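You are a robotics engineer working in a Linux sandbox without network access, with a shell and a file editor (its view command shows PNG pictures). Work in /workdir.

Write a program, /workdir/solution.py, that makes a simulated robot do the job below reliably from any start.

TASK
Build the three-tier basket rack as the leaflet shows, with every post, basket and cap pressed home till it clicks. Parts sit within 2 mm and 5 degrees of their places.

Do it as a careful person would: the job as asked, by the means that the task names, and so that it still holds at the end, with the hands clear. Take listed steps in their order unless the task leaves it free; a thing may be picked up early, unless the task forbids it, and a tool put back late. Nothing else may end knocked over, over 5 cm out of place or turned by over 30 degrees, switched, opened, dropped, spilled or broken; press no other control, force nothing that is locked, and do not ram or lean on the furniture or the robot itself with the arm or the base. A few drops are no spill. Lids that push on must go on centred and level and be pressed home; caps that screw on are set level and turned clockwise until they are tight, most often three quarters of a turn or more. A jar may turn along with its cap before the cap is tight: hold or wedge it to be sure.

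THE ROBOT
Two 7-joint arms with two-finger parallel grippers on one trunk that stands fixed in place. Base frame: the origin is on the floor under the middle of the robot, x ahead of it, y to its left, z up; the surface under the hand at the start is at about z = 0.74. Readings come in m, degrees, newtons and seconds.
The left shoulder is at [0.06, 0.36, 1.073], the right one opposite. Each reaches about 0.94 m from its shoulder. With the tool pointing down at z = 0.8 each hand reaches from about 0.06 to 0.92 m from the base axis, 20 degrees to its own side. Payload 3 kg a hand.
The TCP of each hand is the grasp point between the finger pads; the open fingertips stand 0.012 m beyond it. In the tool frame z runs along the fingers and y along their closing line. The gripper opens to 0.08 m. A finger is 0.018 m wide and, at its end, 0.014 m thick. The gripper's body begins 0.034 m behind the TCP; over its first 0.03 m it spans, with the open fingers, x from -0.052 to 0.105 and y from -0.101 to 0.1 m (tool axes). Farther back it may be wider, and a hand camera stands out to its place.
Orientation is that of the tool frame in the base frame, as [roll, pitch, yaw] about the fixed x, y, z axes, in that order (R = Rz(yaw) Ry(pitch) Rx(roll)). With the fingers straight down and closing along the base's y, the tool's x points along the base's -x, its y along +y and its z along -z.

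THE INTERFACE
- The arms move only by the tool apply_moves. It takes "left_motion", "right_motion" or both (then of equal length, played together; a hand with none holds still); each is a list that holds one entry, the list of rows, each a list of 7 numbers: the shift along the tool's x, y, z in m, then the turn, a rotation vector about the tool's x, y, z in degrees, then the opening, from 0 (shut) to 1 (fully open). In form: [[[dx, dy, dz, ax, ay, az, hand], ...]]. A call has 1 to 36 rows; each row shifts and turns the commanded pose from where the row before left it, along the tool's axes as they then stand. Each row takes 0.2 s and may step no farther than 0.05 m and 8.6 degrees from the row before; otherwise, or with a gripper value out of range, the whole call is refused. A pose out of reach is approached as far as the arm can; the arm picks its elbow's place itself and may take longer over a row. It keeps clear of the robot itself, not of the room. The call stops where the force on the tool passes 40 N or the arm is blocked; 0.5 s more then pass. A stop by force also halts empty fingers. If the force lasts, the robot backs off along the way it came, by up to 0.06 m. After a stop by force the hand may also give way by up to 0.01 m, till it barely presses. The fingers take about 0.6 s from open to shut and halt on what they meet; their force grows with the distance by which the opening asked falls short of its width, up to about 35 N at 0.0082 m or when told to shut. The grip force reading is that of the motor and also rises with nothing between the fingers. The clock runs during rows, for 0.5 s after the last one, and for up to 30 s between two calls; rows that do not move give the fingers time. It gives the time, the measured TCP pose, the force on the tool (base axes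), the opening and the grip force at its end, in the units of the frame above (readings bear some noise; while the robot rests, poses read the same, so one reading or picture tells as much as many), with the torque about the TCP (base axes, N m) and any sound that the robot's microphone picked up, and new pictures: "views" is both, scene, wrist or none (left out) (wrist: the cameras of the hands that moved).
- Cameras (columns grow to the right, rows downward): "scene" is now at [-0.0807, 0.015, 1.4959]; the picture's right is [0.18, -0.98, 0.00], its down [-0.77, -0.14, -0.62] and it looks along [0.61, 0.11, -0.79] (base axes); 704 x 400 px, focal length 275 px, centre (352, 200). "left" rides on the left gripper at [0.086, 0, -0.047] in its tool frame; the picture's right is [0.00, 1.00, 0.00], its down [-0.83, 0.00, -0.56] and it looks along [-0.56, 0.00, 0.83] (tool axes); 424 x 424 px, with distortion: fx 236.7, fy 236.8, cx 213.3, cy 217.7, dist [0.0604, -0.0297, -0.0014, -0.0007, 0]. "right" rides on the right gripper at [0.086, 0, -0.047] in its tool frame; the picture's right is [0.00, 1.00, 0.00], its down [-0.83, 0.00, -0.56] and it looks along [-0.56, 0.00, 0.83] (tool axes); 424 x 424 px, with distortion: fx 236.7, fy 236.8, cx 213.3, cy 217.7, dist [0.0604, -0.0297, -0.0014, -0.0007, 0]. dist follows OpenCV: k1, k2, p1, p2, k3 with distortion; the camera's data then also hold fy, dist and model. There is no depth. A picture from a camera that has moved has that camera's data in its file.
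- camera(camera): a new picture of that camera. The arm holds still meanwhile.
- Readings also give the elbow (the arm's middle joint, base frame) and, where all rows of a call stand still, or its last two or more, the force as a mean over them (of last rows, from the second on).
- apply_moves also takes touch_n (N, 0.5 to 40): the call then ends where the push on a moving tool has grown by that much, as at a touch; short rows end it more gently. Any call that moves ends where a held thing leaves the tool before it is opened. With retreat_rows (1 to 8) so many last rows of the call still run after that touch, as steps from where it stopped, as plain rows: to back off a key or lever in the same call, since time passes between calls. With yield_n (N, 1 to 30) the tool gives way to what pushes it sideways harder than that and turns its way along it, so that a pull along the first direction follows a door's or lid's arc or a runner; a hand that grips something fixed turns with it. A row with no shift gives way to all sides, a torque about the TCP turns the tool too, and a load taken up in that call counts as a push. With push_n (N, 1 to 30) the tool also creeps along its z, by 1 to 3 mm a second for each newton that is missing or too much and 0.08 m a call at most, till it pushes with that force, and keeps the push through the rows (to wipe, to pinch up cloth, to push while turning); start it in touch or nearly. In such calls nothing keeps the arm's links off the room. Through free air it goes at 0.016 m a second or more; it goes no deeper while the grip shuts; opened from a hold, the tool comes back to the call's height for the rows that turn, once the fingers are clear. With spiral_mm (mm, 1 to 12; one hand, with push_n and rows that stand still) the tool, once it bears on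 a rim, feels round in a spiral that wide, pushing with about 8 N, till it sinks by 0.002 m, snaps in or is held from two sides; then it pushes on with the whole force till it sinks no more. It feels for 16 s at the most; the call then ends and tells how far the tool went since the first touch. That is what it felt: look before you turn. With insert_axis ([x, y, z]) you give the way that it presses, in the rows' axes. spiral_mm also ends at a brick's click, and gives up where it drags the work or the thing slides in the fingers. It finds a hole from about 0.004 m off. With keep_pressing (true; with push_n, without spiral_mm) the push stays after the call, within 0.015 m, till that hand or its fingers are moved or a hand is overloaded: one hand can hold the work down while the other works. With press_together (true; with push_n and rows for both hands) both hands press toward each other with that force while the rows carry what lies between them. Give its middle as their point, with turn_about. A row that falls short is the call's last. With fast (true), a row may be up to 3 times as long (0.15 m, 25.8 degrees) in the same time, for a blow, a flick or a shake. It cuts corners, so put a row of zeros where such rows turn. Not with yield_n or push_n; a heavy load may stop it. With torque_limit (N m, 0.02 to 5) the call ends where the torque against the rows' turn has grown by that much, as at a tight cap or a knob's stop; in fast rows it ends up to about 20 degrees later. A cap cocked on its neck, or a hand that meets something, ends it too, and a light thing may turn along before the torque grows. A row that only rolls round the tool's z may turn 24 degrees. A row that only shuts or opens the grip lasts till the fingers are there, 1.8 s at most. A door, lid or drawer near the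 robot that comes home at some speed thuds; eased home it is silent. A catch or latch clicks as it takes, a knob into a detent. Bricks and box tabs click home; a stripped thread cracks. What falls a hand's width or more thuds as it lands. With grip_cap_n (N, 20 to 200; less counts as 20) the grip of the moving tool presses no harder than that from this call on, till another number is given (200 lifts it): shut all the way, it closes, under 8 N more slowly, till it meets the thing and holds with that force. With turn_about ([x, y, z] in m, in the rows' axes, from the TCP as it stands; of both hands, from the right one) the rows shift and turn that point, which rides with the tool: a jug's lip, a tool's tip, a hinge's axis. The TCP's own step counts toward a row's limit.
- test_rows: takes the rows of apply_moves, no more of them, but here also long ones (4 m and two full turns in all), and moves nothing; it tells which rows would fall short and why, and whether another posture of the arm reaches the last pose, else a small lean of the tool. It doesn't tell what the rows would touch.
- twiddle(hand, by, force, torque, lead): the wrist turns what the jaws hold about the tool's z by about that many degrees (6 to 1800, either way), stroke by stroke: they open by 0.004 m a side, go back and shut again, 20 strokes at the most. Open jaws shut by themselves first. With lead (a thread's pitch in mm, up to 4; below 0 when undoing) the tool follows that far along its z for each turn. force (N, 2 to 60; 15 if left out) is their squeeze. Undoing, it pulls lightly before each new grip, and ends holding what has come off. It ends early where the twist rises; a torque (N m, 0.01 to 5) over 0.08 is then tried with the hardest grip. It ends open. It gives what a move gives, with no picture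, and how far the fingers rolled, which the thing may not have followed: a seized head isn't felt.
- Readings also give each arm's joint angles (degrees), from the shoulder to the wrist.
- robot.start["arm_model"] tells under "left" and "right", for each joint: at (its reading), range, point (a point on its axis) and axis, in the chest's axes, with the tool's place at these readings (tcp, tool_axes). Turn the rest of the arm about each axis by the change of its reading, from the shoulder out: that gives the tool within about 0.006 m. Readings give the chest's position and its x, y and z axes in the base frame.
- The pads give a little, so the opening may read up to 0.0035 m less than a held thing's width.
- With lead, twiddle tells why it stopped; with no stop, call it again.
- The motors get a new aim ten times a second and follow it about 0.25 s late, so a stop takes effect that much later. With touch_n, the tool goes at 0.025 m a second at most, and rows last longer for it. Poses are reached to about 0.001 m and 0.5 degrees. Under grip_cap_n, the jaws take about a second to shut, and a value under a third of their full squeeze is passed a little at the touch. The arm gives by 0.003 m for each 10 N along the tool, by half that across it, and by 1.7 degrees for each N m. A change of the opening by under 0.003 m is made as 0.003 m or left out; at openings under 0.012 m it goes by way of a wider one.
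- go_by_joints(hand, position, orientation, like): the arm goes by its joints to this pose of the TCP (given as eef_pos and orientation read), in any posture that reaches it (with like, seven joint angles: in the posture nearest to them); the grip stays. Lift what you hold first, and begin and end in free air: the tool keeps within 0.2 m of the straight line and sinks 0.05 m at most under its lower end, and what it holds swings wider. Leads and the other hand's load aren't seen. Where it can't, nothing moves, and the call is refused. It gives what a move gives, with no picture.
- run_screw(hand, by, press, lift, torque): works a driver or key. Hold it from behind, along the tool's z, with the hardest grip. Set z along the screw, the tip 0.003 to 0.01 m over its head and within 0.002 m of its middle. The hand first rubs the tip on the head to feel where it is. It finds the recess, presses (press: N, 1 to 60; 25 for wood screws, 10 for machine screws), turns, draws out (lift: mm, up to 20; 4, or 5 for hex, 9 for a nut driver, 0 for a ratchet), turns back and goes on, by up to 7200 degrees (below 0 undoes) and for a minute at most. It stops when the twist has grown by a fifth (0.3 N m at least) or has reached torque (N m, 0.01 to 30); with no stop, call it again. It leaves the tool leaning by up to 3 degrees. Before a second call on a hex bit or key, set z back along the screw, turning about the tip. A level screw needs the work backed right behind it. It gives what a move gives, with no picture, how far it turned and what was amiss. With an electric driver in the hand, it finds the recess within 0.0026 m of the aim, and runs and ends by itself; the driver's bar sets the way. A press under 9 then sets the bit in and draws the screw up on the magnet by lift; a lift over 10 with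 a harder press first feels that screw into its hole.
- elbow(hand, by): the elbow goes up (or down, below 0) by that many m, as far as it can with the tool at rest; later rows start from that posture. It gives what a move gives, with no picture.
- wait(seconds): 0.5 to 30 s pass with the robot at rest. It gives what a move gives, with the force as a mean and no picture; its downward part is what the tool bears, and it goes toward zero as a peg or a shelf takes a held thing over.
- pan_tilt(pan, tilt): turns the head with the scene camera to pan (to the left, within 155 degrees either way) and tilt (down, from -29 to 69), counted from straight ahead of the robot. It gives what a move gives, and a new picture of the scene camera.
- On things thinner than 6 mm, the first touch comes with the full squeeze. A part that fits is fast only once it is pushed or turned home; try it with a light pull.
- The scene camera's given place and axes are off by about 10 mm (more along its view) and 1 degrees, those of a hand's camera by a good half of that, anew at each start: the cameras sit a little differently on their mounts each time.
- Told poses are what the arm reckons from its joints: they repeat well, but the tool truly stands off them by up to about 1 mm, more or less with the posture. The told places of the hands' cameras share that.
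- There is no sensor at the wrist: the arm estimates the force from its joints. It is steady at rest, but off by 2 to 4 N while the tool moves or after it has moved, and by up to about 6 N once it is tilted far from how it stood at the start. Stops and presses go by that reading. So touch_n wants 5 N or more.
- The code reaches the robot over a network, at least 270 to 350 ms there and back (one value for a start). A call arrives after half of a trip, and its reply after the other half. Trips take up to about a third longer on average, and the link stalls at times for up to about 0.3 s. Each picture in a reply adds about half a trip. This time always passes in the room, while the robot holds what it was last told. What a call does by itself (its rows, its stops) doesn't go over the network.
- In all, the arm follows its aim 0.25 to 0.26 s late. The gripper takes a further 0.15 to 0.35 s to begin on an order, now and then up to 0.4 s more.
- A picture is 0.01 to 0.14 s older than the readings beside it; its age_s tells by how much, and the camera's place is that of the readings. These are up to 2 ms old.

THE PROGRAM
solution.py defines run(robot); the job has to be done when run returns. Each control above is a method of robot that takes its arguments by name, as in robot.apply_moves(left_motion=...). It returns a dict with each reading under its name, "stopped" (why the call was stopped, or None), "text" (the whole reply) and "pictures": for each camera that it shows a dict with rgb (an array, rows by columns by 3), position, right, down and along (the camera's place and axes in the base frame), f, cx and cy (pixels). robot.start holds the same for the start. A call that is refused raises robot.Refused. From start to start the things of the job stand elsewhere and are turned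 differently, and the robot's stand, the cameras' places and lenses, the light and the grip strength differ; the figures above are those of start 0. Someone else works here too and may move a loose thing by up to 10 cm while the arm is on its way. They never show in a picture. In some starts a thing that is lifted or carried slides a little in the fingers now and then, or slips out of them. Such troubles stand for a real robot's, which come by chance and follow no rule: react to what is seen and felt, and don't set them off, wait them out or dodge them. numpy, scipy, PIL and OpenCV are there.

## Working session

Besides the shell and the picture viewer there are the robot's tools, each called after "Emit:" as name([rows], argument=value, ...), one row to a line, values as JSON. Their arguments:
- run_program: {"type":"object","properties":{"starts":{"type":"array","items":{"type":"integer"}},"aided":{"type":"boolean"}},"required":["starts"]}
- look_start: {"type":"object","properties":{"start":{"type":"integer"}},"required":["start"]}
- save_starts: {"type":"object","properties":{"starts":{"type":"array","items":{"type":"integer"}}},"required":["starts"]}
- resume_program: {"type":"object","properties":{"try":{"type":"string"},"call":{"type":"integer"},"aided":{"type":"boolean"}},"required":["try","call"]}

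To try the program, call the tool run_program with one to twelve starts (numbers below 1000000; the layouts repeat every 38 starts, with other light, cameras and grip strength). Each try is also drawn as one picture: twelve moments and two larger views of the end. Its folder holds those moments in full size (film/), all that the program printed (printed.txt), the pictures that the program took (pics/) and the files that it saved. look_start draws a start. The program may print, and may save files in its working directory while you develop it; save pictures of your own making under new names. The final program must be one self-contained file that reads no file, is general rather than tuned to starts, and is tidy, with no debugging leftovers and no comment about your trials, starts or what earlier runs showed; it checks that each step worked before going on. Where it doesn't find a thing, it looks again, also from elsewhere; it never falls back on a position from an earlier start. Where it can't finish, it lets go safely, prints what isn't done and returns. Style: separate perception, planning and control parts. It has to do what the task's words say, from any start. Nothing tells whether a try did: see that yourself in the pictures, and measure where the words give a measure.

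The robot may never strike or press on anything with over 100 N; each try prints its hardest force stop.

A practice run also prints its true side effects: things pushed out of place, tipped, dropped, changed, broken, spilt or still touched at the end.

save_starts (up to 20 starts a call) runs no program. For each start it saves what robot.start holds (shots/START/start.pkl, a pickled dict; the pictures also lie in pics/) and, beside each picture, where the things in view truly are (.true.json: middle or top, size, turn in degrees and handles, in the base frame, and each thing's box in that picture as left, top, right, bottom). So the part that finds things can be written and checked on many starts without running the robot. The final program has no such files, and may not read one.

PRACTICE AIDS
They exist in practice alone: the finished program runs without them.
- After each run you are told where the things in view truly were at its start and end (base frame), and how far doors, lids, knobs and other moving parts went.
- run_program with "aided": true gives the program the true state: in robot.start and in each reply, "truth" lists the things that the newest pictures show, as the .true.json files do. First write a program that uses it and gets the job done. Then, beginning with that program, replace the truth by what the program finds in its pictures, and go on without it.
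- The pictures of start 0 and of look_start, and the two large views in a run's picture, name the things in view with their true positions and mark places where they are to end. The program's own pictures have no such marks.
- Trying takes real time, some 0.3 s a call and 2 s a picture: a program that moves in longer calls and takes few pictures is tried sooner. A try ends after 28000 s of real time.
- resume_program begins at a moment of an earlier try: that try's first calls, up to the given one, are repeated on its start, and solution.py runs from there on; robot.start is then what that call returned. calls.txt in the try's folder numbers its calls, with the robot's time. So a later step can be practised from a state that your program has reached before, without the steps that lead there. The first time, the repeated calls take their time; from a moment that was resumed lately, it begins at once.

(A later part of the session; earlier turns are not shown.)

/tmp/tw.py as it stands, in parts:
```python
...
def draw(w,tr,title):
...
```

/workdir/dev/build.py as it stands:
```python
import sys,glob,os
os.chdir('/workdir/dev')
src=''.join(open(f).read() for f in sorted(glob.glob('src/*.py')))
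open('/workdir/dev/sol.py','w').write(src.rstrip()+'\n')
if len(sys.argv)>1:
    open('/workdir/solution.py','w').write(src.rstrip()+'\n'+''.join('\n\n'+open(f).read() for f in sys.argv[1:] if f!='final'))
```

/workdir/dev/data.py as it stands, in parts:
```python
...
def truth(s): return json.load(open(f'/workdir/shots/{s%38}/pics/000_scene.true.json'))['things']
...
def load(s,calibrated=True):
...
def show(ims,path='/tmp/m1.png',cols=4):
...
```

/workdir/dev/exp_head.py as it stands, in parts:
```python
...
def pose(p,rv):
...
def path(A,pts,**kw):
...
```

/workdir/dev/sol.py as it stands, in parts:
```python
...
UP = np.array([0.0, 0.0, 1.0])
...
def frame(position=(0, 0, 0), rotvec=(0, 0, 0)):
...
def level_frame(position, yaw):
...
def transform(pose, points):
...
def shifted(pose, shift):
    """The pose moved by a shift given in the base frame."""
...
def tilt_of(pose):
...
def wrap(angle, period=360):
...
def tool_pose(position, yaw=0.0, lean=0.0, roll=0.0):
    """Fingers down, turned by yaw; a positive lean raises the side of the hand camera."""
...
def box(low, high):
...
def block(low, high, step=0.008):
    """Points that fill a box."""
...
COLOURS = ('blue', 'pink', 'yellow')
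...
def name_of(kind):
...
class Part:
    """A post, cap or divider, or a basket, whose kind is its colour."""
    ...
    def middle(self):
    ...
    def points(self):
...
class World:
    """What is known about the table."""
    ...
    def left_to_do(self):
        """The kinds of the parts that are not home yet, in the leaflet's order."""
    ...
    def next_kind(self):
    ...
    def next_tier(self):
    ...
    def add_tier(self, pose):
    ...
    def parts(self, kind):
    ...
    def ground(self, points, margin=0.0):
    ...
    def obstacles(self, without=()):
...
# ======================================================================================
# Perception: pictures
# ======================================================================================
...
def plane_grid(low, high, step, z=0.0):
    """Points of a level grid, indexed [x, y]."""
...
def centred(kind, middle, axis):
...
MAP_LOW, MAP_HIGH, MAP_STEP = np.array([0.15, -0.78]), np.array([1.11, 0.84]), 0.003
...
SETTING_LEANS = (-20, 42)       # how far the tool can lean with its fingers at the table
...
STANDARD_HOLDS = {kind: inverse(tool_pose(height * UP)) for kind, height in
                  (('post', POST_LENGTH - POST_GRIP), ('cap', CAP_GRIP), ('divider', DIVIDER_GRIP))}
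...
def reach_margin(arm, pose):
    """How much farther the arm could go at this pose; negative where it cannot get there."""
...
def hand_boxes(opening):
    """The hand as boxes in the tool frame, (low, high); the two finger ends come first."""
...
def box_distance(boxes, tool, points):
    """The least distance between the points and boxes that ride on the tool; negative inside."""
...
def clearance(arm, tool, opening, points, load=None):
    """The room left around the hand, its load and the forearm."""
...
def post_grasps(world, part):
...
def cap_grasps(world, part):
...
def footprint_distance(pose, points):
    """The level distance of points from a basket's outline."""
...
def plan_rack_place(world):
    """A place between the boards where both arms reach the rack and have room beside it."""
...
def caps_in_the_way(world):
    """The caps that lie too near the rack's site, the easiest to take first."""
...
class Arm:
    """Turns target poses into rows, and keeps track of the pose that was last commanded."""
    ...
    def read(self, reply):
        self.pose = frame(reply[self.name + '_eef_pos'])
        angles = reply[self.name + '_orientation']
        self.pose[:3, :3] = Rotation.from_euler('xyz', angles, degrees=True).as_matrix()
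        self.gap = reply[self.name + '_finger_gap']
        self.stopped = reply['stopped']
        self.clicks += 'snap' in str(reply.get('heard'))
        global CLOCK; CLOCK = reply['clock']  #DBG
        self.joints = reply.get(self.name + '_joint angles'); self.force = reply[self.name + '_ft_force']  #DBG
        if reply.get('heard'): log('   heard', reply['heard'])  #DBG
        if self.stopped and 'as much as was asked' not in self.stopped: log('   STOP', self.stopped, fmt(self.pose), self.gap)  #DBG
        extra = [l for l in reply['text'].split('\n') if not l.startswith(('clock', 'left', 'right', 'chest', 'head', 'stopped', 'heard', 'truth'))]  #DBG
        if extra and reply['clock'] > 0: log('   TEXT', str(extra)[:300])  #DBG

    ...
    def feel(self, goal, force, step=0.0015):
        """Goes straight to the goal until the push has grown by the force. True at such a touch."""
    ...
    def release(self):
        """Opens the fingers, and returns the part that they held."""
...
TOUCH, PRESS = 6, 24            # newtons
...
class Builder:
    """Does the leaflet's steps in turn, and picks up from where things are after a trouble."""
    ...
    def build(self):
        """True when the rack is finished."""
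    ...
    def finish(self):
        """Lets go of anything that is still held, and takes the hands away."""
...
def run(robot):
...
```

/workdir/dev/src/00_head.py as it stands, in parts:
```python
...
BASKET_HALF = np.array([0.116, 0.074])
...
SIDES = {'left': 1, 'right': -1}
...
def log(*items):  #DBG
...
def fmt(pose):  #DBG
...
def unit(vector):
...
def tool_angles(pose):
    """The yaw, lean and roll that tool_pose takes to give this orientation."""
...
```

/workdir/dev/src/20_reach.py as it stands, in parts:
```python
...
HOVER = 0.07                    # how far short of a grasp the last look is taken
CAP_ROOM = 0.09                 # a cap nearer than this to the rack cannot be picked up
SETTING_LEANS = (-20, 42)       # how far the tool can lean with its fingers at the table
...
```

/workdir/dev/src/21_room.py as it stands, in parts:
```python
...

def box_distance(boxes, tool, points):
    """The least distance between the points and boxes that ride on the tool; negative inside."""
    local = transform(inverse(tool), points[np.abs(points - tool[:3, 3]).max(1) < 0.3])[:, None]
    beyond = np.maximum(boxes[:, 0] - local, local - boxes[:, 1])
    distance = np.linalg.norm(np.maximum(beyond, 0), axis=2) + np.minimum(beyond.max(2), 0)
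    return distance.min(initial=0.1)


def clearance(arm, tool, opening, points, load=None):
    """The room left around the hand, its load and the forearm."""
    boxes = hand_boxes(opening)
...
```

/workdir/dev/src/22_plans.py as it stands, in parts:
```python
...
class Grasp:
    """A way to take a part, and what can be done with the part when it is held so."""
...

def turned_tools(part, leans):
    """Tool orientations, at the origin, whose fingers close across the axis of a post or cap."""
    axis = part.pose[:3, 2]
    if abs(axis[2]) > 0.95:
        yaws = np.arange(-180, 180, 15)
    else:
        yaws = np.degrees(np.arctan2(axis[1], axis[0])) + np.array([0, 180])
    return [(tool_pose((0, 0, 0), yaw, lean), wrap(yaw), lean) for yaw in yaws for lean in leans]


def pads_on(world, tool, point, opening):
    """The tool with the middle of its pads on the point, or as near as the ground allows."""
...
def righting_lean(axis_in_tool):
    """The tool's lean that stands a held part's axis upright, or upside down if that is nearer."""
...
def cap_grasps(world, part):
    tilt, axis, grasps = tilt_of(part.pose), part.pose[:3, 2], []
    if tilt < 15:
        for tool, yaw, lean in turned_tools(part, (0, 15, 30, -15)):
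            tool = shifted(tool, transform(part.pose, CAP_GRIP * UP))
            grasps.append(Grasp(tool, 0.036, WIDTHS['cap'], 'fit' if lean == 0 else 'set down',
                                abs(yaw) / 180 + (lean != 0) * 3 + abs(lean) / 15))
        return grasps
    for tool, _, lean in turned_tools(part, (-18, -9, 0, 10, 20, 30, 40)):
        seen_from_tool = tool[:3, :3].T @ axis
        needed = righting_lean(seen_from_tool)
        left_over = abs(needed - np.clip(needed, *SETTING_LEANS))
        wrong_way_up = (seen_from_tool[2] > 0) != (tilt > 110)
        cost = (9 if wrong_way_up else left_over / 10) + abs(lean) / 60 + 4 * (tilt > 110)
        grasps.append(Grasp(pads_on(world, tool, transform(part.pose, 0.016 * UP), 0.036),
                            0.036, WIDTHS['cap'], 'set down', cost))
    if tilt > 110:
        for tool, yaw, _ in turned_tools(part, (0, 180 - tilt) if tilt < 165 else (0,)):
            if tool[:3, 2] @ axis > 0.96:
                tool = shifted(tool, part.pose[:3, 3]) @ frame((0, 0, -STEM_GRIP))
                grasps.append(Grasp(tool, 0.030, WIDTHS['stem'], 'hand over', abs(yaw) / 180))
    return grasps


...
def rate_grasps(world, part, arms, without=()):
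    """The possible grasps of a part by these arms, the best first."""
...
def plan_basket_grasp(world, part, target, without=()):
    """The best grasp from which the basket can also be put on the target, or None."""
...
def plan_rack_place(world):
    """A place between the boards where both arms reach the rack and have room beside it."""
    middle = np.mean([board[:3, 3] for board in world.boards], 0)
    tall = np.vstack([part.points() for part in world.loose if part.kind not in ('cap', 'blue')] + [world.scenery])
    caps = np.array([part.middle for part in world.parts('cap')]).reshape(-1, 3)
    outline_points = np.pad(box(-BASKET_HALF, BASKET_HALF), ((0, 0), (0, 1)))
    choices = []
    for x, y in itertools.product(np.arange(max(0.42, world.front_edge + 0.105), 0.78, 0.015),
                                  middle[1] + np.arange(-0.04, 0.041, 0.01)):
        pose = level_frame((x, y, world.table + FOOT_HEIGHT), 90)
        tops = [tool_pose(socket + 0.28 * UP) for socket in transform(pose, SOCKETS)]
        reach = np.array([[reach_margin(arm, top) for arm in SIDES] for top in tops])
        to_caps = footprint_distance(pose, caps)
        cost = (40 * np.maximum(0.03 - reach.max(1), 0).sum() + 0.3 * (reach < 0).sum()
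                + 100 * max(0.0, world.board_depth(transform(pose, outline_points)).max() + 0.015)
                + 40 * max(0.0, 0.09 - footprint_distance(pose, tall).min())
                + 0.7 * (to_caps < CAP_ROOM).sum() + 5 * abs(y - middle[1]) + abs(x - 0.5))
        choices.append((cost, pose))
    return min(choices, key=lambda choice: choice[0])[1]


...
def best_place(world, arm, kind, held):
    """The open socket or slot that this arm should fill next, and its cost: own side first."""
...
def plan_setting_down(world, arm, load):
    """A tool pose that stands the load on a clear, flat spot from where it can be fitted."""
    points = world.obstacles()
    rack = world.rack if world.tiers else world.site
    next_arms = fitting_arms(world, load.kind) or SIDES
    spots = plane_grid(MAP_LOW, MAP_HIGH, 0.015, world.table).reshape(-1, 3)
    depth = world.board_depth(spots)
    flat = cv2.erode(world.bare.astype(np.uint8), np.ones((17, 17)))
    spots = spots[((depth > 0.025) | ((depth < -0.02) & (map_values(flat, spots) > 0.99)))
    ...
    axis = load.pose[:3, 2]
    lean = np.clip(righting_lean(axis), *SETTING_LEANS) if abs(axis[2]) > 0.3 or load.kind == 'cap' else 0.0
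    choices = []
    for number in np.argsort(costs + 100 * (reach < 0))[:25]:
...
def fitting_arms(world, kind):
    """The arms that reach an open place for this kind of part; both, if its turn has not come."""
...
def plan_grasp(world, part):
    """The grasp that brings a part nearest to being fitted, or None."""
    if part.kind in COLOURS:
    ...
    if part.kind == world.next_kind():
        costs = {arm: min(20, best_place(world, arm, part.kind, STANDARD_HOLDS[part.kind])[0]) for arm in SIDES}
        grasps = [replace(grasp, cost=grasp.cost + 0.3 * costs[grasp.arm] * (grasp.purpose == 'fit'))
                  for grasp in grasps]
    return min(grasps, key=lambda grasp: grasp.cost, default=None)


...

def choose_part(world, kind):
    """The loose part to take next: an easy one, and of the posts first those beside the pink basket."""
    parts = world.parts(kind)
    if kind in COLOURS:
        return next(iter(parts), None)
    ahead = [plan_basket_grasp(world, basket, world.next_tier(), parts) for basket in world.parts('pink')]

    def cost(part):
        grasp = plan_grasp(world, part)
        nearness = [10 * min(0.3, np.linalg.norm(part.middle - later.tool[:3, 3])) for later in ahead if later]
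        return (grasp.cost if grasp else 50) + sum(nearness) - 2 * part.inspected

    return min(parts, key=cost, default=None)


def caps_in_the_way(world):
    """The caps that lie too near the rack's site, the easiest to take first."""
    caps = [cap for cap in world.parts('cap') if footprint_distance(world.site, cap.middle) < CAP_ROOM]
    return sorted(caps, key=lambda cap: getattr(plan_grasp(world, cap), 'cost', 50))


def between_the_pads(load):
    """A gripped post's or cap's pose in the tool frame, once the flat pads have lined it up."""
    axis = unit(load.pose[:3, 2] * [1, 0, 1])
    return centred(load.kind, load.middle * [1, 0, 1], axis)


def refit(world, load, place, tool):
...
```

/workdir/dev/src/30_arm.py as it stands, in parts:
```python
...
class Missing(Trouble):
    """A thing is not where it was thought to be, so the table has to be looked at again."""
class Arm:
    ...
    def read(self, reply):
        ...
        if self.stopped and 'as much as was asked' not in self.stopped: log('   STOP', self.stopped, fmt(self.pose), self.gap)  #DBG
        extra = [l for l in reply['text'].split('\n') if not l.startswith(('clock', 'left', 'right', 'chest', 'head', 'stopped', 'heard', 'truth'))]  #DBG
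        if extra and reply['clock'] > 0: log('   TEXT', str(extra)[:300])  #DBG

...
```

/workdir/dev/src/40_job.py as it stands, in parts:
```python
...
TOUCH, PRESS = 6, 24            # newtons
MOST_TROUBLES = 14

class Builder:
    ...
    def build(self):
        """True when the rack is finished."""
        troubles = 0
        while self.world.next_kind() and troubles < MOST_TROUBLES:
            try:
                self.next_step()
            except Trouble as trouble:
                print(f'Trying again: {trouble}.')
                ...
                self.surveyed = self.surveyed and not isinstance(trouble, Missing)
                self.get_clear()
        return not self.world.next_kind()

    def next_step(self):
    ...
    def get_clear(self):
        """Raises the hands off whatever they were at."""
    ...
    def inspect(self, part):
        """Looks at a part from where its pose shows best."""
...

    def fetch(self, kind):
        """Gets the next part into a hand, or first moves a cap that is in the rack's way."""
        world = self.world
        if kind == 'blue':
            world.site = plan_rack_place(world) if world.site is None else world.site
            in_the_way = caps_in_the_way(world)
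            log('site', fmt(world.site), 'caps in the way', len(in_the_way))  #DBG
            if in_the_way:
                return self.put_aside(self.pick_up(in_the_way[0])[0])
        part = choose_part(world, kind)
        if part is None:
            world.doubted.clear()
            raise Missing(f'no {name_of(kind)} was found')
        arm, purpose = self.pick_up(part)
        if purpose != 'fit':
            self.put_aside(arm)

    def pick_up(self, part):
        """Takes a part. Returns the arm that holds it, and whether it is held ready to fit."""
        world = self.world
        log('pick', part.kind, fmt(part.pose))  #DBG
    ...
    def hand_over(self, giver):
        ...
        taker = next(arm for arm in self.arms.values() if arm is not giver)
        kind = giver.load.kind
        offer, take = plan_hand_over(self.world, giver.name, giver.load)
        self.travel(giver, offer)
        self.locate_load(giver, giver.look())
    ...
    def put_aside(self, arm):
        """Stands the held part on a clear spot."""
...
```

```bash
cd /workdir/dev; cat > dry.py <<'EOF'
"""Kinematic dry run of planning + control on the true layouts."""
from data import *
import sol, io, contextlib, traceback
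from multiprocessing import Pool
class Fake:
    class Refused(Exception): pass
    def __init__(s):
        s.p={'left':tool_pose((.5,.265,1.04)),'right':tool_pose((.61,-.185,1.02))}; s.g={'left':.08,'right':.08}; s.t=0; s.w={'left':0,'right':0}
        s.start=s.rep(); s.hook=None
    def rep(s):
        r={'stopped':None,'clock':s.t,'text':'','pictures':{}}
        for n in s.p:
            r[n+'_eef_pos']=s.p[n][:3,3].copy(); r[n+'_orientation']=Rotation.from_matrix(s.p[n][:3,:3]).as_euler('xyz',degrees=True); r[n+'_finger_gap']=max(s.g[n],s.w[n]); r[n+'_ft_force']=[0,0,0]
        return r
    def apply_moves(s,left_motion=None,right_motion=None,**k):
        n='left' if left_motion else 'right'; rows=(left_motion or right_motion)[0]; assert 1<=len(rows)<=36
        for r in rows:
            assert np.linalg.norm(r[:3])<=.05 and np.linalg.norm(r[3:6])<=8.6 and 0<=r[6]<=1,r
            s.p[n]=s.p[n]@frame(r[:3],np.radians(r[3:6])); s.g[n]=r[6]*.08; s.t+=.2; s.hook(n,k)
        s.t+=.9
        return s.rep()
def true_world(s,rng):
    w=World(); T=truth(s); divs=[t for t in T if 'divider' in t['name']]
    w.boards=[level_frame((*t['centre'][:2],.749),wrap(t['yaw']+90,180)) for t in divs]
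    mid=np.mean([b[:3,3] for b in w.boards],0); w.front_edge=mid[0]-.10
    w.scenery=block((mid[0]+.405,mid[1]-.15,.74),(mid[0]+.43,mid[1]+.2,1.0),.025)
    g=plane_grid(MAP_LOW,MAP_HIGH,MAP_STEP); w.bare=(g[...,0]>w.front_edge)&(g[...,1]<mid[1]+.5)&(g[...,0]<mid[0]+.12)
    for t in T:
        n=t['name']; c=np.array(t['centre'])
        if 'divider' in n: w.loose.append(Part('divider',level_frame((*c[:2],.749),t['yaw'])))
        elif 'basket' in n: k=n.split()[-2]; w.loose.append(Part(k,level_frame((*c[:2],.751),t['yaw'])))
        elif 'post' in n: w.loose.append(Part('post',frame((*c[:2],.749))))
        elif 'cap' in n:
            a=rng.uniform(0,6.28); tl=np.radians(t['tilt']); w.loose.append(Part('cap',centred('cap',c,np.array([np.sin(tl)*np.cos(a),np.sin(tl)*np.sin(a),np.cos(tl)]))))
    while len(w.parts('cap'))<4:
        p=np.array([mid[0]+rng.uniform(-.08,.05),mid[1]+rng.uniform(-.45,0),0]); p[2]=w.ground(p)
        if np.linalg.norm(w.obstacles()[:,:2]-p[:2],axis=1).min()>.035: w.loose.append(Part('cap',frame(p)))
    return w
def one(s):
    os.makedirs(f'/tmp/dry/{s}',exist_ok=True); os.chdir(f'/tmp/dry/{s}'); open('log.txt','w')
    R=Fake(); B=Builder(R); B.world=true_world(s,np.random.default_rng(s)); B.surveyed=True; worst={'room':(1,''),'reach':(1,''),'arms':(1,'')}; cur=[None]
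    def hook(n,k):
        a=B.arms[n]; p=R.p[n]; where=f'{n} t={R.t:.0f} {B.world.next_kind()}'
        worst['reach']=min(worst['reach'],(round(reach_margin(n,p),3),where))
        if p[2,3]<1.08 and 'touch_n' not in k:
            near=[q for q in B.world.loose if np.linalg.norm(q.middle-p[:3,3])<.03 or (q.kind in('post','divider') and np.linalg.norm(q.middle-p[:3,3])<.05) or (q.kind in COLOURS and footprint_distance(q.pose,p[:3,3])<.001)]
            pts=B.world.obstacles(near); worst['room']=min(worst['room'],(round(box_distance(hand_boxes(.03)[2:],p,pts),3),where))
        o=R.p['left' if n=='right' else 'right']; worst['arms']=min(worst['arms'],(round(box_distance(hand_boxes(.03)[2:],p,transform(o,np.vstack([block(*b,.03) for b in hand_boxes(.03)[2:]]))),3),where))
    R.hook=hook
    for a in B.arms.values():
        a.look=lambda:None
        def pd(depth,force,step=0,a=a):
            if force==TOUCH: a.feel(shifted(a.aim,-.012*UP),6)
            else: a.clicks+=1
        a.push_down=pd
        def grip(part,width,a=a): R.w[a.name]=width; return Arm.grip(a,part,width)
        a.grip=grip
        def rel(a=a):
            p=Arm.release(a); R.w[a.name]=0
            if p.kind=='cap' and tilt_of(p.pose)<35: p.pose=frame((*p.middle[:2],B.world.ground(p.middle)))
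            return p
        a.release=rel
    def locate(part,views): part.inspected=True
    B.locate=locate; B.locate_rack=lambda v:True; B.locate_load=lambda a,v:None
    def survey(): B.surveyed=True
    B.survey=survey
    f=io.StringIO(); t=time.time()
    with contextlib.redirect_stdout(f):
        try: B.build(); B.finish()
        except Exception: print(traceback.format_exc()[-700:])
    L=open('log.txt').read()
    return f"{s} left {len(B.world.left_to_do())} sim {R.t:.0f} cpu {time.time()-t:.0f} aside {L.count('put aside')} ho {L.count('hand over')} {worst} {sorted(set(f.getvalue().splitlines()))[:3] if 'Trace' not in f.getvalue() else f.getvalue()}"
if __name__=='__main__':
    for r in Pool(2).imap(one,[int(a) for a in sys.argv[1:]] or range(38)): print(r,flush=True)
EOF
./py dry.py 0 11
```

```text
0 left 8 sim 238 cpu 14 aside 0 ho 0 {'room': (np.float64(0.017), 'left t=119 pink'), 'reach': (np.float64(0.061), 'right t=232 post'), 'arms': (np.float64(0.1), 'left t=10 blue')} ['Trying again: the post cannot be grasped.']
11 left 17 sim 22 cpu 2 aside 0 ho 0 {'room': (np.float64(0.038), 'right t=4 blue'), 'reach': (np.float64(0.168), 'right t=4 blue'), 'arms': (np.float64(0.1), 'left t=0 blue')} ['Trying again: the cap cannot be grasped.']
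```

```bash
cd /workdir/dev; grep -v "^ *[0-9]*    " /tmp/dry/0/log.txt | head -24;  head -12 /tmp/dry/11/log.txt; python3 -c "
from data import *
for s in (0,11):
  for t in truth(s): print(s,t['name'],t['centre'],t['tilt']) if 'cap' in t['name'] or 'blue' in t['name'] else 0"
```

```text
   13 fit blue left
   25 pick post (494.0 315.0 749.0 | 0.0 0.0 0.0)
   35 fit post left
   47 pick post (494.0 375.0 749.0 | 0.0 0.0 0.0)
   58 fit post left
   70 pick post (494.0 435.0 749.0 | 0.0 0.0 0.0)
   81 fit post left
   95 pick post (494.0 495.0 749.0 | 0.0 0.0 0.0)
  106 fit post left
  120 pick pink (614.0 348.0 751.0 | 0.0 0.0 96.0)
  132 fit pink left
  154 pick post (505.0 -174.0 749.0 | 0.0 0.0 0.0)
  168 fit post right
  181 pick post (504.0 -234.0 749.0 | 0.0 0.0 0.0)
  192 fit post right
  205 pick post (503.0 -294.0 749.0 | 0.0 0.0 0.0)
  216 fit post right
  230 pick post (507.0 -114.0 749.0 | 0.0 0.0 0.0)
  230 TROUBLE
  232 pick post (507.0 -114.0 749.0 | 0.0 0.0 0.0)
  232 TROUBLE
  234 pick post (507.0 -114.0 749.0 | 0.0 0.0 0.0)
  234 TROUBLE
  234 pick post (507.0 -114.0 749.0 | 0.0 0.0 0.0)
    0 site (495.0 -8.0 750.0 | 0.0 0.0 90.0) caps in the way 1
    0 pick cap (442.7 -108.9 751.0 | 90.0 -53.6 -53.6)
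    2    TEXT ['']
    5    TEXT ['']
   10    TEXT ['']
   10 TROUBLE
   12    TEXT ['']
   12 site (495.0 -8.0 750.0 | 0.0 0.0 90.0) caps in the way 1
   12 pick cap (442.7 -108.9 751.0 | 90.0 -53.6 -53.6)
   12 TROUBLE
   13    TEXT ['']
   13 site (495.0 -8.0 750.0 | 0.0 0.0 90.0) caps in the way 1
0 footed blue basket [0.523, 0.118, 0.767] 0
0 grey dome cap [0.465, 0.575, 0.752] 180
0 grey dome cap [0.385, 0.494, 0.752] 0
0 grey dome cap [0.389, -0.022, 0.752] 0
11 footed blue basket [0.473, -0.006, 0.767] 0
11 grey dome cap [0.403, 0.394, 0.761] 0
11 grey dome cap [0.306, 0.252, 0.751] 68
11 grey dome cap [0.433, -0.116, 0.751] 90
```

```bash
cd /workdir/dev; head -1 /tmp/dry/0/log.txt; cat > /tmp/d.py <<'EOF'
from dry import *
w=true_world(0,np.random.default_rng(0)); w.site=plan_rack_place(w); w.loose=[p for p in w.loose if p.kind not in('blue','pink')]
w.add_tier(w.site); w.add_tier(w.site); w.filled=[0,1,2]
p=[p for p in w.parts('post') if abs(p.pose[1,3]+.114)<.01][0]
pts=w.obstacles([p])
for g in post_grasps(w,p)[::2]: print(tool_angles(g.tool).round(),round(reach_margin('right',g.tool),3),round(box_distance(hand_boxes(.036),g.tool,pts),3),round(clearance('right',g.tool,.036,pts),3))
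EOF
./py /tmp/d.py
```

```text
    0 site (566.5 61.5 750.0 | 0.0 0.0 90.0) caps in the way 0
[-180.    0.    0.] 0.131 -0.032 -0.032
[-150.    0.    0.] 0.041 -0.023 -0.023
[-120.    0.    0.] -0.049 -0.023 -0.023
[-90.   0.   0.] -0.041 -0.035 -0.035
[-60.   0.   0.] 0.049 -0.025 -0.025
[-30.   0.   0.] 0.139 -0.023 -0.023
[0. 0. 0.] 0.229 -0.032 -0.032
[30.  0.  0.] 0.254 -0.018 -0.018
[60.  0.  0.] 0.254 -0.008 -0.008
[90.  0.  0.] 0.254 0.003 0.003
[120.   0.   0.] 0.254 -0.015 -0.015
[150.   0.   0.] 0.221 -0.023 -0.023
```

```bash
cd /workdir/dev; cat > ed.py <<'EOF'
def sub(p,a,b,n=1):
    p='/workdir/dev/src/'+p if '/' not in p else p
    s=open(p).read(); assert s.count(a)>=1,(p,a); open(p,'w').write(s.replace(a,b) if n==0 else s.replace(a,b,n))
def redef(p,name,new):
    """Replaces a top-level function or a method by its name."""
    import re
    p='/workdir/dev/src/'+p; s=open(p).read()
    m=re.search(r'^( *)(def|class) '+name+r'\b.*?(?=^\1\S|^\S|\Z)',s,re.S|re.M); assert m,(p,name)
    body=m.group(0); tail=body[len(body.rstrip('\n')):]
    open(p,'w').write(s[:m.start()]+(new.strip('\n')+tail if new.strip() else '')+s[m.end():])
EOF
python3 - <<'EOF'
from ed import *
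sub('22_plans.py',"""    tall = np.vstack([part.points() for part in world.loose if part.kind not in ('cap', 'blue')] + [world.scenery])
""","""    tall = np.vstack([part.points() for part in world.parts('post') + world.parts('divider')] + [world.scenery])
    baskets = np.vstack([part.points() for part in world.parts('pink') + world.parts('yellow')] + [world.scenery])
""")
sub('22_plans.py',"""footprint_distance(pose, tall).min())
""","""footprint_distance(pose, tall).min(initial=1.0))
                + 100 * max(0.0, 0.03 - footprint_distance(pose, baskets).min(initial=1.0))
""")
sub('22_plans.py',"0.3 * costs[grasp.arm]","costs[grasp.arm]")
redef('22_plans.py','choose_part','''
def choose_part(world, kind):
    """The loose part to take next: an easy one, but first those that are in the way of later steps."""
    parts = world.parts(kind)
    if kind in COLOURS:
        return next(iter(parts), None)
    ahead = [plan_basket_grasp(world, basket, world.next_tier(), parts) for basket in world.parts('pink')]

    def cost(part):
        grasp = plan_grasp(world, part)
        aloofness = sum(8 * min(0.3, np.linalg.norm(part.middle - later.tool[:3, 3])) for later in ahead if later)
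        aloofness += 50 * min(0.15, footprint_distance(world.rack, part.middle)) * (world.tiers == 1)
        return (grasp.cost if grasp else 50) + aloofness - 2 * part.inspected

    return min(parts, key=cost, default=None)
''')
redef('22_plans.py','turned_tools','''
def turned_tools(part, leans, rolls=(0,), turn=0):
    """Tool orientations, at the origin, whose fingers close across the axis of a post or cap."""
    axis = part.pose[:3, 2]
    if abs(axis[2]) > 0.95:
        yaws, rolls = np.arange(-180, 180, 15), (0,)
    else:
        yaws = np.degrees(np.arctan2(axis[1], axis[0])) + turn + np.array([0, 180])
    return [(tool_pose((0, 0, 0), yaw, lean, roll), wrap(yaw), lean)
            for yaw in yaws for lean in leans for roll in rolls]
''')
sub('22_plans.py',"turned_tools(part, (-18, -9, 0, 10, 20, 30, 40)):","turned_tools(part, (-18, -9, 0, 10, 20, 30, 40), (0, 8, -8)):")
sub('22_plans.py',"+ abs(lean) / 60 + 4 * (tilt > 110)","+ abs(lean) / 60 + 4 * (tilt > 110) \\\n            + abs(tool_angles(tool)[2]) / 4")
sub('22_plans.py',"""    if tilt > 110:
        for tool, yaw""","""    if tilt < 110:
        grasps += [Grasp(pads_on(world, tool, part.middle, 0.04), 0.04, 0.0225, 'set down', 14)
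                   for tool, _, _ in turned_tools(part, (0, 20, -15), turn=90)]
    else:
        for tool, yaw""")
sub('22_plans.py',"""    lean = np.clip(righting_lean(axis), *SETTING_LEANS) if abs(axis[2]) > 0.3 or load.kind == 'cap' else 0.0
""","""    stays_lying = abs(axis[1]) > 0.5 or (load.kind != 'cap' and abs(axis[2]) < 0.3)
    lean = 0.0 if stays_lying else np.clip(righting_lean(axis), *SETTING_LEANS)
""")
redef('22_plans.py','between_the_pads','''
def between_the_pads(load):
    """A gripped post's or cap's pose in the tool frame, once the flat pads have lined it up."""
    axis = load.pose[:3, 2]
    return centred(load.kind, load.middle * [1, 0, 1], unit(axis * [1, abs(axis[1]) > 0.7, 1]))
''')
sub('30_arm.py',"for l in reply['text'].split('\\n') if not","for l in reply['text'].split('\\n') if l and not")
sub('40_job.py',"        kind = giver.load.kind\n","        kind = giver.load.kind\n        log('hand over')  #DBG\n")
EOF
sed -i "s/round(reach_margin(n,p),3)/round(float(reach_margin(n,p)),3)/; s/(round(box_distance(hand_boxes(.03)\[2:\],p,pts),3)/(round(float(box_distance(hand_boxes(.03)[2:],p,pts)),3)/" dry.py; sed -i "s/cpu {time.time()-t:.0f} //; s/ho {L.count('hand over')} {worst}/ho {L.count('hand over')} {' | '.join('%s %.3f %s'%(k,*v) for k,v in worst.items() if v[0]<(.05 if k=='arms' else .012))}/" dry.py;  time ./py dry.py
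```

```text
0 left 0 sim 561 aside 1 ho 2 room 0.008 left t=471 cap | reach -0.071 left t=323 cap []
1 left 0 sim 507 aside 0 ho 0  []
2 left 0 sim 493 aside 0 ho 0 room 0.007 right t=406 cap []
3 left 0 sim 536 aside 1 ho 0 room 0.010 right t=423 cap | arms 0.039 right t=396 cap []
4 left 0 sim 507 aside 0 ho 0 reach -0.017 right t=412 cap []
5 left 0 sim 526 aside 1 ho 0  []
Still running in the background as job /tmp/bash_jobs.1000/40f0633d10d7 (pid 3766)./workdir/dev/sol.py:1523: UserWarning: Gimbal lock detected. Setting third angle to zero since it is not possible to uniquely determine all angles.
  self.read(self.robot.apply_moves(**{self.name + '_motion': [part.tolist()]}, **options))
/workdir/dev/sol.py:1523: UserWarning: Gimbal lock detected. Setting third angle to zero since it is not possible to uniquely determine all angles.
  self.read(self.robot.apply_moves(**{self.name + '_motion': [part.tolist()]}, **options))
```

```bash
kill -- -$(cat /tmp/bash_jobs.1000/40f0633d10d7/pid); cd /workdir/dev; wc sol.py; cat > /tmp/d.py <<'EOF'
from dry import *
import cProfile,pstats
cProfile.run('print(one(1))','/tmp/prof'); pstats.Stats('/tmp/prof').sort_stats('cumtime').print_stats(16)
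EOF
./py /tmp/d.py | cut -c1-150 | tail -24
```

```text
 2010 10971 95703 sol.py
         13536351 function calls (13500216 primitive calls) in 26.471 seconds

   Ordered by: cumulative time
   List reduced from 418 to 16 due to restriction <16>

   ncalls  tottime  percall  cumtime  percall filename:lineno(function)
        1    0.000    0.000   26.473   26.473 {built-in method builtins.exec}
        1    0.000    0.000   26.473   26.473 <string>:1(<module>)
        1    0.000    0.000   26.473   26.473 /workdir/dev/dry.py:39(one)
        1    0.000    0.000   26.390   26.390 /workdir/dev/sol.py:1612(build)
       36    0.000    0.000   26.390    0.733 /workdir/dev/sol.py:1626(next_step)
       17    0.000    0.000   21.693    1.276 /workdir/dev/sol.py:1754(fetch)
    11851    4.029    0.000   14.417    0.001 /workdir/dev/sol.py:1048(box_distance)
       66    0.003    0.000   13.951    0.211 /workdir/dev/sol.py:1367(plan_grasp)
62220/26146    0.019    0.000   13.802    0.001 {built-in method builtins.min}
     5914    0.341    0.000   12.923    0.002 /workdir/dev/sol.py:1056(clearance)
     6996    0.025    0.000   11.122    0.002 /workdir/dev/sol.py:1074(pose_cost)
       17    0.000    0.000   10.745    0.632 /workdir/dev/sol.py:1386(choose_part)
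       87    0.031    0.000   10.704    0.123 /workdir/dev/sol.py:1207(rate_grasps)
       17    0.001    0.000   10.623    0.625 /workdir/dev/sol.py:1771(pick_up)
   580093   10.577    0.000   10.577    0.000 {method 'reduce' of 'numpy.ufunc' objects}
       49    0.001    0.000   10.213    0.208 /workdir/dev/sol.py:1393(cost)
```

```bash
cd /workdir/dev; wc -l src/*; python3 - <<'EOF'
from ed import *
redef('21_room.py','box_distance','''
def box_distance(boxes, tool, points):
    """The least distance between the points and boxes that ride on the tool; negative inside."""
    local = tool[:3, :3].T @ (points - tool[:3, 3]).T
    local = local[:, (local ** 2).sum(0) < 0.3 ** 2, None].transpose(0, 2, 1)
    low, high = boxes.transpose(1, 2, 0)[..., None]
    beyond = np.maximum(low - local, local - high)
    distance = np.sqrt((np.maximum(beyond, 0) ** 2).sum(0)) + np.minimum(beyond.max(0), 0)
    return distance.min(initial=0.1)
''')
sub('40_job.py','''        troubles = 0
        while self.world.next_kind() and troubles < MOST_TROUBLES:
            try:''','''        troubles = 0
        for _ in range(MOST_STEPS):
            if not self.world.next_kind() or troubles >= MOST_TROUBLES:
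                break
            try:''')
sub('40_job.py','MOST_TROUBLES = 14','MOST_STEPS, MOST_TROUBLES = 110, 14')
sub('40_job.py','''        """True when the rack is finished."""\n''','')
sub('40_job.py','''                self.get_clear()
        return not self.world.next_kind()
''','''                self.get_clear()
''')
EOF
cat > /tmp/d.py <<'EOF'
from dry import *
w=true_world(0,np.random.default_rng(0)); pts=w.obstacles(); T=tool_pose((.5,.3,.83)); b=hand_boxes(.03)
t=time.time()
for i in range(200): d=box_distance(b,T,pts)
print(len(pts),d,(time.time()-t)/200)
EOF
./py /tmp/d.py; grep -v "^ *[0-9]*    " /tmp/dry/6/log.txt | sed -n 24,44p;  grep -v "^ *[0-9]*    " /tmp/dry/0/log.txt | sed -n 23,40p
```

```text
  148 src/00_head.py
   31 src/04_shapes.py
  116 src/05_world.py
  129 src/10_view.py
  187 src/11_basket.py
  170 src/12_parts.py
  202 src/13_survey.py
   52 src/20_reach.py
   83 src/21_room.py
  352 src/22_plans.py
  121 src/30_arm.py
  419 src/40_job.py
 2010 total
6836 -0.0068119891485891315 0.002111917734146118
  333 pick cap (450.7 -55.6 740.0 | 0.0 0.0 0.0)
  349 fit cap right
  362 pick cap (437.0 130.0 740.0 | 0.0 0.0 0.0)
  382 fit cap left
  395 pick cap (428.8 213.8 761.3 | -139.2 -23.4 58.2)
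  413 put aside left (679.2 247.7 772.0 | 180.0 -35.3 120.0) [-60. -20.   0.]
  423 pick cap (679.2 247.7 772.0 | 180.0 -35.3 120.0)
  439 hand over
  462 put aside right (645.0 -375.0 749.0 | -0.0 0.0 -150.0) [30.  0.  0.]
  478 pick cap (645.0 -375.0 749.0 | 0.0 0.0 0.0)
  495 put aside right (645.0 -375.0 749.0 | 0.0 0.0 30.0) [30. 15. -0.]
  503 pick cap (645.0 -375.0 749.0 | 0.0 0.0 0.0)
  520 put aside right (645.0 -375.0 749.0 | 0.0 0.0 30.0) [30. 15. -0.]
  528 pick cap (645.0 -375.0 749.0 | 0.0 0.0 0.0)
  545 put aside right (645.0 -375.0 749.0 | 0.0 0.0 30.0) [30. 15. -0.]
  554 pick cap (645.0 -375.0 749.0 | 0.0 0.0 0.0)
  570 put aside right (645.0 -375.0 749.0 | 0.0 0.0 30.0) [30. 15. -0.]
  579 pick cap (645.0 -375.0 749.0 | 0.0 0.0 0.0)
  595 put aside right (645.0 -375.0 749.0 | 0.0 0.0 30.0) [30. 15. -0.]
  604 pick cap (645.0 -375.0 749.0 | 0.0 0.0 0.0)
  620 put aside right (645.0 -375.0 749.0 | 0.0 0.0 30.0) [30. 15. -0.]
  319 hand over
  340 put aside right (645.0 -240.0 749.0 | -0.0 0.0 -150.0) [30.  0.  0.]
  357 pick cap (645.0 -240.0 749.0 | 0.0 0.0 0.0)
  373 fit cap right
  386 pick cap (363.6 17.5 740.0 | 0.0 0.0 0.0)
  407 fit cap left
  421 pick cap (389.0 -22.0 740.0 | 0.0 0.0 0.0)
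  441 fit cap right
  454 pick cap (385.0 494.0 740.0 | 0.0 0.0 0.0)
  474 fit cap left
  488 pick divider (447.0 -202.0 749.0 | 0.0 0.0 -91.0)
  506 fit divider right
  523 pick divider (436.0 405.0 749.0 | 0.0 0.0 -90.0)
  541 fit divider left
```

```bash
cd /workdir/dev; python3 - <<'EOF'
from ed import *
redef('21_room.py','box_distance','''
def box_distance(boxes, tool, points, ample=0.03):
    """The least distance between the points and boxes that ride on the tool; negative inside."""
    local = tool[:3, :3].T @ (points - tool[:3, 3]).T
    low, high = boxes.transpose(1, 2, 0)[..., None]
    local = local[:, ((local > low.min(1) - ample) & (local < high.max(1) + ample)).all(0)]
    beyond = np.maximum(low - local[:, None], local[:, None] - high)
    distance = np.sqrt((np.maximum(beyond, 0) ** 2).sum(0)) + np.minimum(beyond.max(0), 0)
    return distance.min(initial=ample)
''')
sub('22_plans.py','''        costs = {arm: min(20, best_place(world, arm, part.kind, STANDARD_HOLDS[part.kind])[0]) for arm in SIDES}
        grasps = [replace(grasp, cost=grasp.cost + costs[grasp.arm] * (grasp.purpose == 'fit'))
                  for grasp in grasps]''','''        costs = {arm: best_place(world, arm, part.kind, STANDARD_HOLDS[part.kind])[0] for arm in SIDES}
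        grasps = [replace(grasp, cost=grasp.cost + min(10, costs[grasp.arm] if grasp.purpose == 'fit' else 10))
                  for grasp in grasps]''')
sub('22_plans.py',"    next_arms = fitting_arms(world, load.kind) or SIDES\n","    next_arms = fitting_arms(world, load.kind) or list(SIDES)\n")
sub('/workdir/dev/dry.py',"(.05 if k=='arms' else .012)","(.029 if k=='arms' else .007)")
EOF
time ./py -W ignore dry.py
```

```text
0 left 0 sim 548 aside 1 ho 2 reach -0.071 left t=415 cap []
1 left 0 sim 507 aside 0 ho 0  []
2 left 0 sim 493 aside 0 ho 0  []
3 left 0 sim 536 aside 1 ho 0  []
4 left 0 sim 506 aside 0 ho 0 reach -0.017 right t=412 cap []
5 left 0 sim 526 aside 1 ho 0  []
6 left 0 sim 579 aside 2 ho 2 room 0.003 left t=409 cap | reach -0.071 left t=444 cap []
7 left 17 sim 19 aside 0 ho 0  ['Trying again: the cap cannot be grasped.']
8 left 0 sim 535 aside 1 ho 0  []
9 left 0 sim 529 aside 1 ho 0  []
10 left 0 sim 497 aside 0 ho 0  []
11 left 0 sim 583 aside 3 ho 0 room -0.001 left t=397 cap | reach -0.063 left t=379 cap []
12 left 0 sim 524 aside 1 ho 0 room 0.003 right t=381 cap | reach 0.003 left t=408 cap []
13 left 0 sim 585 aside 2 ho 2 room 0.005 right t=16 blue | reach -0.071 left t=449 cap []
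14 left 0 sim 524 aside 1 ho 0  []
15 left 0 sim 531 aside 1 ho 0  []
16 left 0 sim 557 aside 2 ho 0 reach -0.047 left t=436 cap []
17 left 0 sim 532 aside 1 ho 0  []
18 left 0 sim 507 aside 0 ho 0  []
19 left 17 sim 17 aside 0 ho 0  ['Trying again: the cap cannot be grasped.']
20 left 17 sim 47 aside 1 ho 0  ['Trying again: the cap cannot be grasped.']
21 left 0 sim 506 aside 0 ho 0  []
22 left 0 sim 509 aside 0 ho 0  []
23 left 0 sim 559 aside 2 ho 0 reach -0.005 right t=337 yellow []
24 left 0 sim 501 aside 0 ho 0  []
25 left 0 sim 635 aside 3 ho 4 reach -0.071 left t=414 cap []
26 left 0 sim 528 aside 1 ho 0  []
27 left 0 sim 566 aside 2 ho 0  []
28 left 0 sim 511 aside 1 ho 0  []
29 left 0 sim 525 aside 1 ho 0 room 0.001 left t=422 cap []
30 left 0 sim 535 aside 1 ho 0 reach -0.005 right t=309 yellow []
31 left 0 sim 599 aside 3 ho 2 reach -0.071 left t=463 cap []
32 left 0 sim 558 aside 2 ho 0  []
33 left 0 sim 530 aside 1 ho 0  []
34 left 0 sim 622 aside 3 ho 2 reach -0.071 left t=79 blue []
35 left 0 sim 507 aside 0 ho 0  []
36 left 0 sim 563 aside 2 ho 0 room 0.006 left t=454 cap []
37 left 0 sim 633 aside 3 ho 2 room 0.003 left t=42 blue | reach -0.071 left t=492 cap []
real	3m44.945s
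user	7m11.360s
sys	0m0.443s
```

```bash
cd /workdir/dev; cat > /tmp/d.py <<'EOF'
from dry import *
sys.path.insert(0,'/tmp')
from tw import draw
ims=[]
for s in (7,19,20):
    w=true_world(s,np.random.default_rng(s)); w.site=plan_rack_place(w)
    for c in caps_in_the_way(w):
        g=plan_grasp(w,c); pts=w.obstacles([c])
        print(s,fmt(c.pose),round(tilt_of(c.pose)),g and round(g.cost,1), 'best room',max(round(box_distance(hand_boxes(g.opening),g.tool,pts),4) for g in cap_grasps(w,c)),'to blue',footprint_distance(w.parts('blue')[0].pose,c.middle).round(3))
    im=draw(w,[],str(s)); c=transform(w.site,np.pad(box(-BASKET_HALF,BASKET_HALF),((0,0),(0,1))))[[0,1,3,2]]
    cv2.polylines(im,[np.array([(int((MAP_HIGH[1]-p[1])*500),int((MAP_HIGH[0]-p[0])*500)) for p in c])],True,(0,0,0)); ims.append(im[:,150:700])
show(ims,cols=3)
EOF
./py -W ignore /tmp/d.py
```

```text
7 (672.0 -103.0 740.0 | 0.0 0.0 0.0) 0 None best room 0.0025 to blue 0.056
19 (582.0 226.0 749.0 | 0.0 0.0 0.0) 0 None best room -0.0046 to blue 0.087
19 (603.0 -106.0 740.0 | 0.0 0.0 0.0) 0 None best room 0.0003 to blue 0.097
20 (537.0 -103.0 740.0 | 0.0 0.0 0.0) 0 0.0 best room 0.03 to blue 0.181
20 (637.0 170.0 749.0 | 0.0 0.0 0.0) 0 None best room -0.0018 to blue 0.085
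```

View /tmp/m1.png

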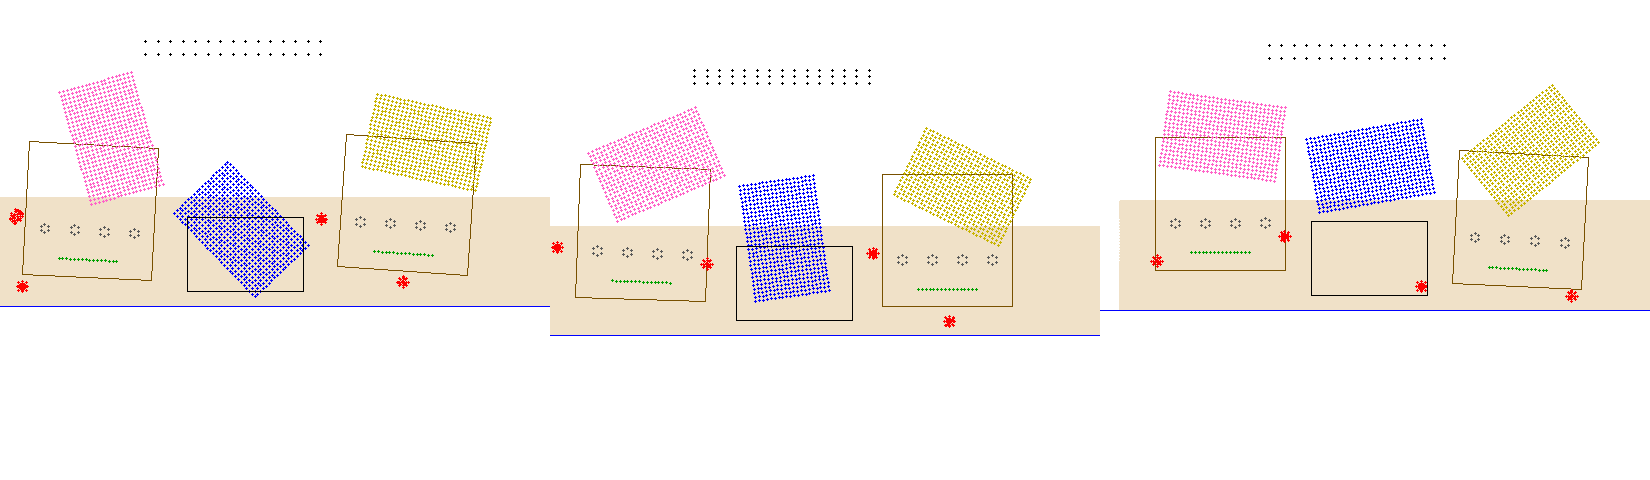

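```bash
cd /workdir/dev; python3 - <<'EOF'
from ed import *
sub('22_plans.py',"turned_tools(part, (0, 15, 30, -15))","turned_tools(part, (0, 15, 30, 42, -10, -18))")
sub('22_plans.py',"""    outline_points = np.pad""","""    hemmed_in = np.array([not rate_grasps(world, cap, SIDES) for cap in world.parts('cap')])
    outline_points = np.pad""")
sub('22_plans.py',"""+ 0.7 * (to_caps < CAP_ROOM).sum() + 5""","""+ 0.7 * (to_caps < CAP_ROOM).sum() + 200 * np.maximum(0.06 - to_caps, 0) @ hemmed_in
                + 5""")
redef('22_plans.py','caps_in_the_way','''
def caps_in_the_way(world):
    """The caps that will be hard to get at once the rack has grown beside them."""
    rack = world.rack if world.tiers else world.site
    return [cap for cap in world.parts('cap') if footprint_distance(rack, cap.middle) < CAP_ROOM]
''')
redef('40_job.py','fetch','''
    def fetch(self, kind):
        """Gets the next part into a hand, or first moves a cap that is in the rack's way."""
        world = self.world
        if kind == 'blue':
            world.site = plan_rack_place(world)
            log('site', fmt(world.site), 'caps in the way', len(caps_in_the_way(world)))  #DBG
        for cap in caps_in_the_way(world) if world.tiers < 3 else ():
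            if not cap.inspected:
                return self.inspect(cap)
            if plan_grasp(world, cap):
                return self.put_aside(self.pick_up(cap)[0])
        part = choose_part(world, kind)
        if part is None:
            world.doubted.clear()
            raise Missing(f'no {name_of(kind)} was found')
        arm, purpose = self.pick_up(part)
        if purpose != 'fit':
            self.put_aside(arm)
''')
sub('20_reach.py',"cannot be picked up","is hard to pick up")
EOF
./py -W ignore dry.py 7 19 20 4; python3 build.py final
```

```text
7 left 0 sim 585 aside 3 ho 0 room 0.004 right t=44 post []
19 left 0 sim 612 aside 3 ho 2 room 0.003 right t=180 pink | reach -0.071 left t=475 cap []
20 left 0 sim 571 aside 2 ho 0  []
4 left 0 sim 506 aside 0 ho 0 reach -0.017 right t=412 cap []
```

```bash
cd /workdir/dev; python3 - <<'EOF'
from ed import *
sub('40_job.py','MOST_STEPS, MOST_TROUBLES = 110, 14\n','MOST_STEPS, MOST_TROUBLES = 110, 14\nMOST_TROUBLES = 4  #DBG\n')
EOF
python3 build.py final
```

```text
(no output)
```

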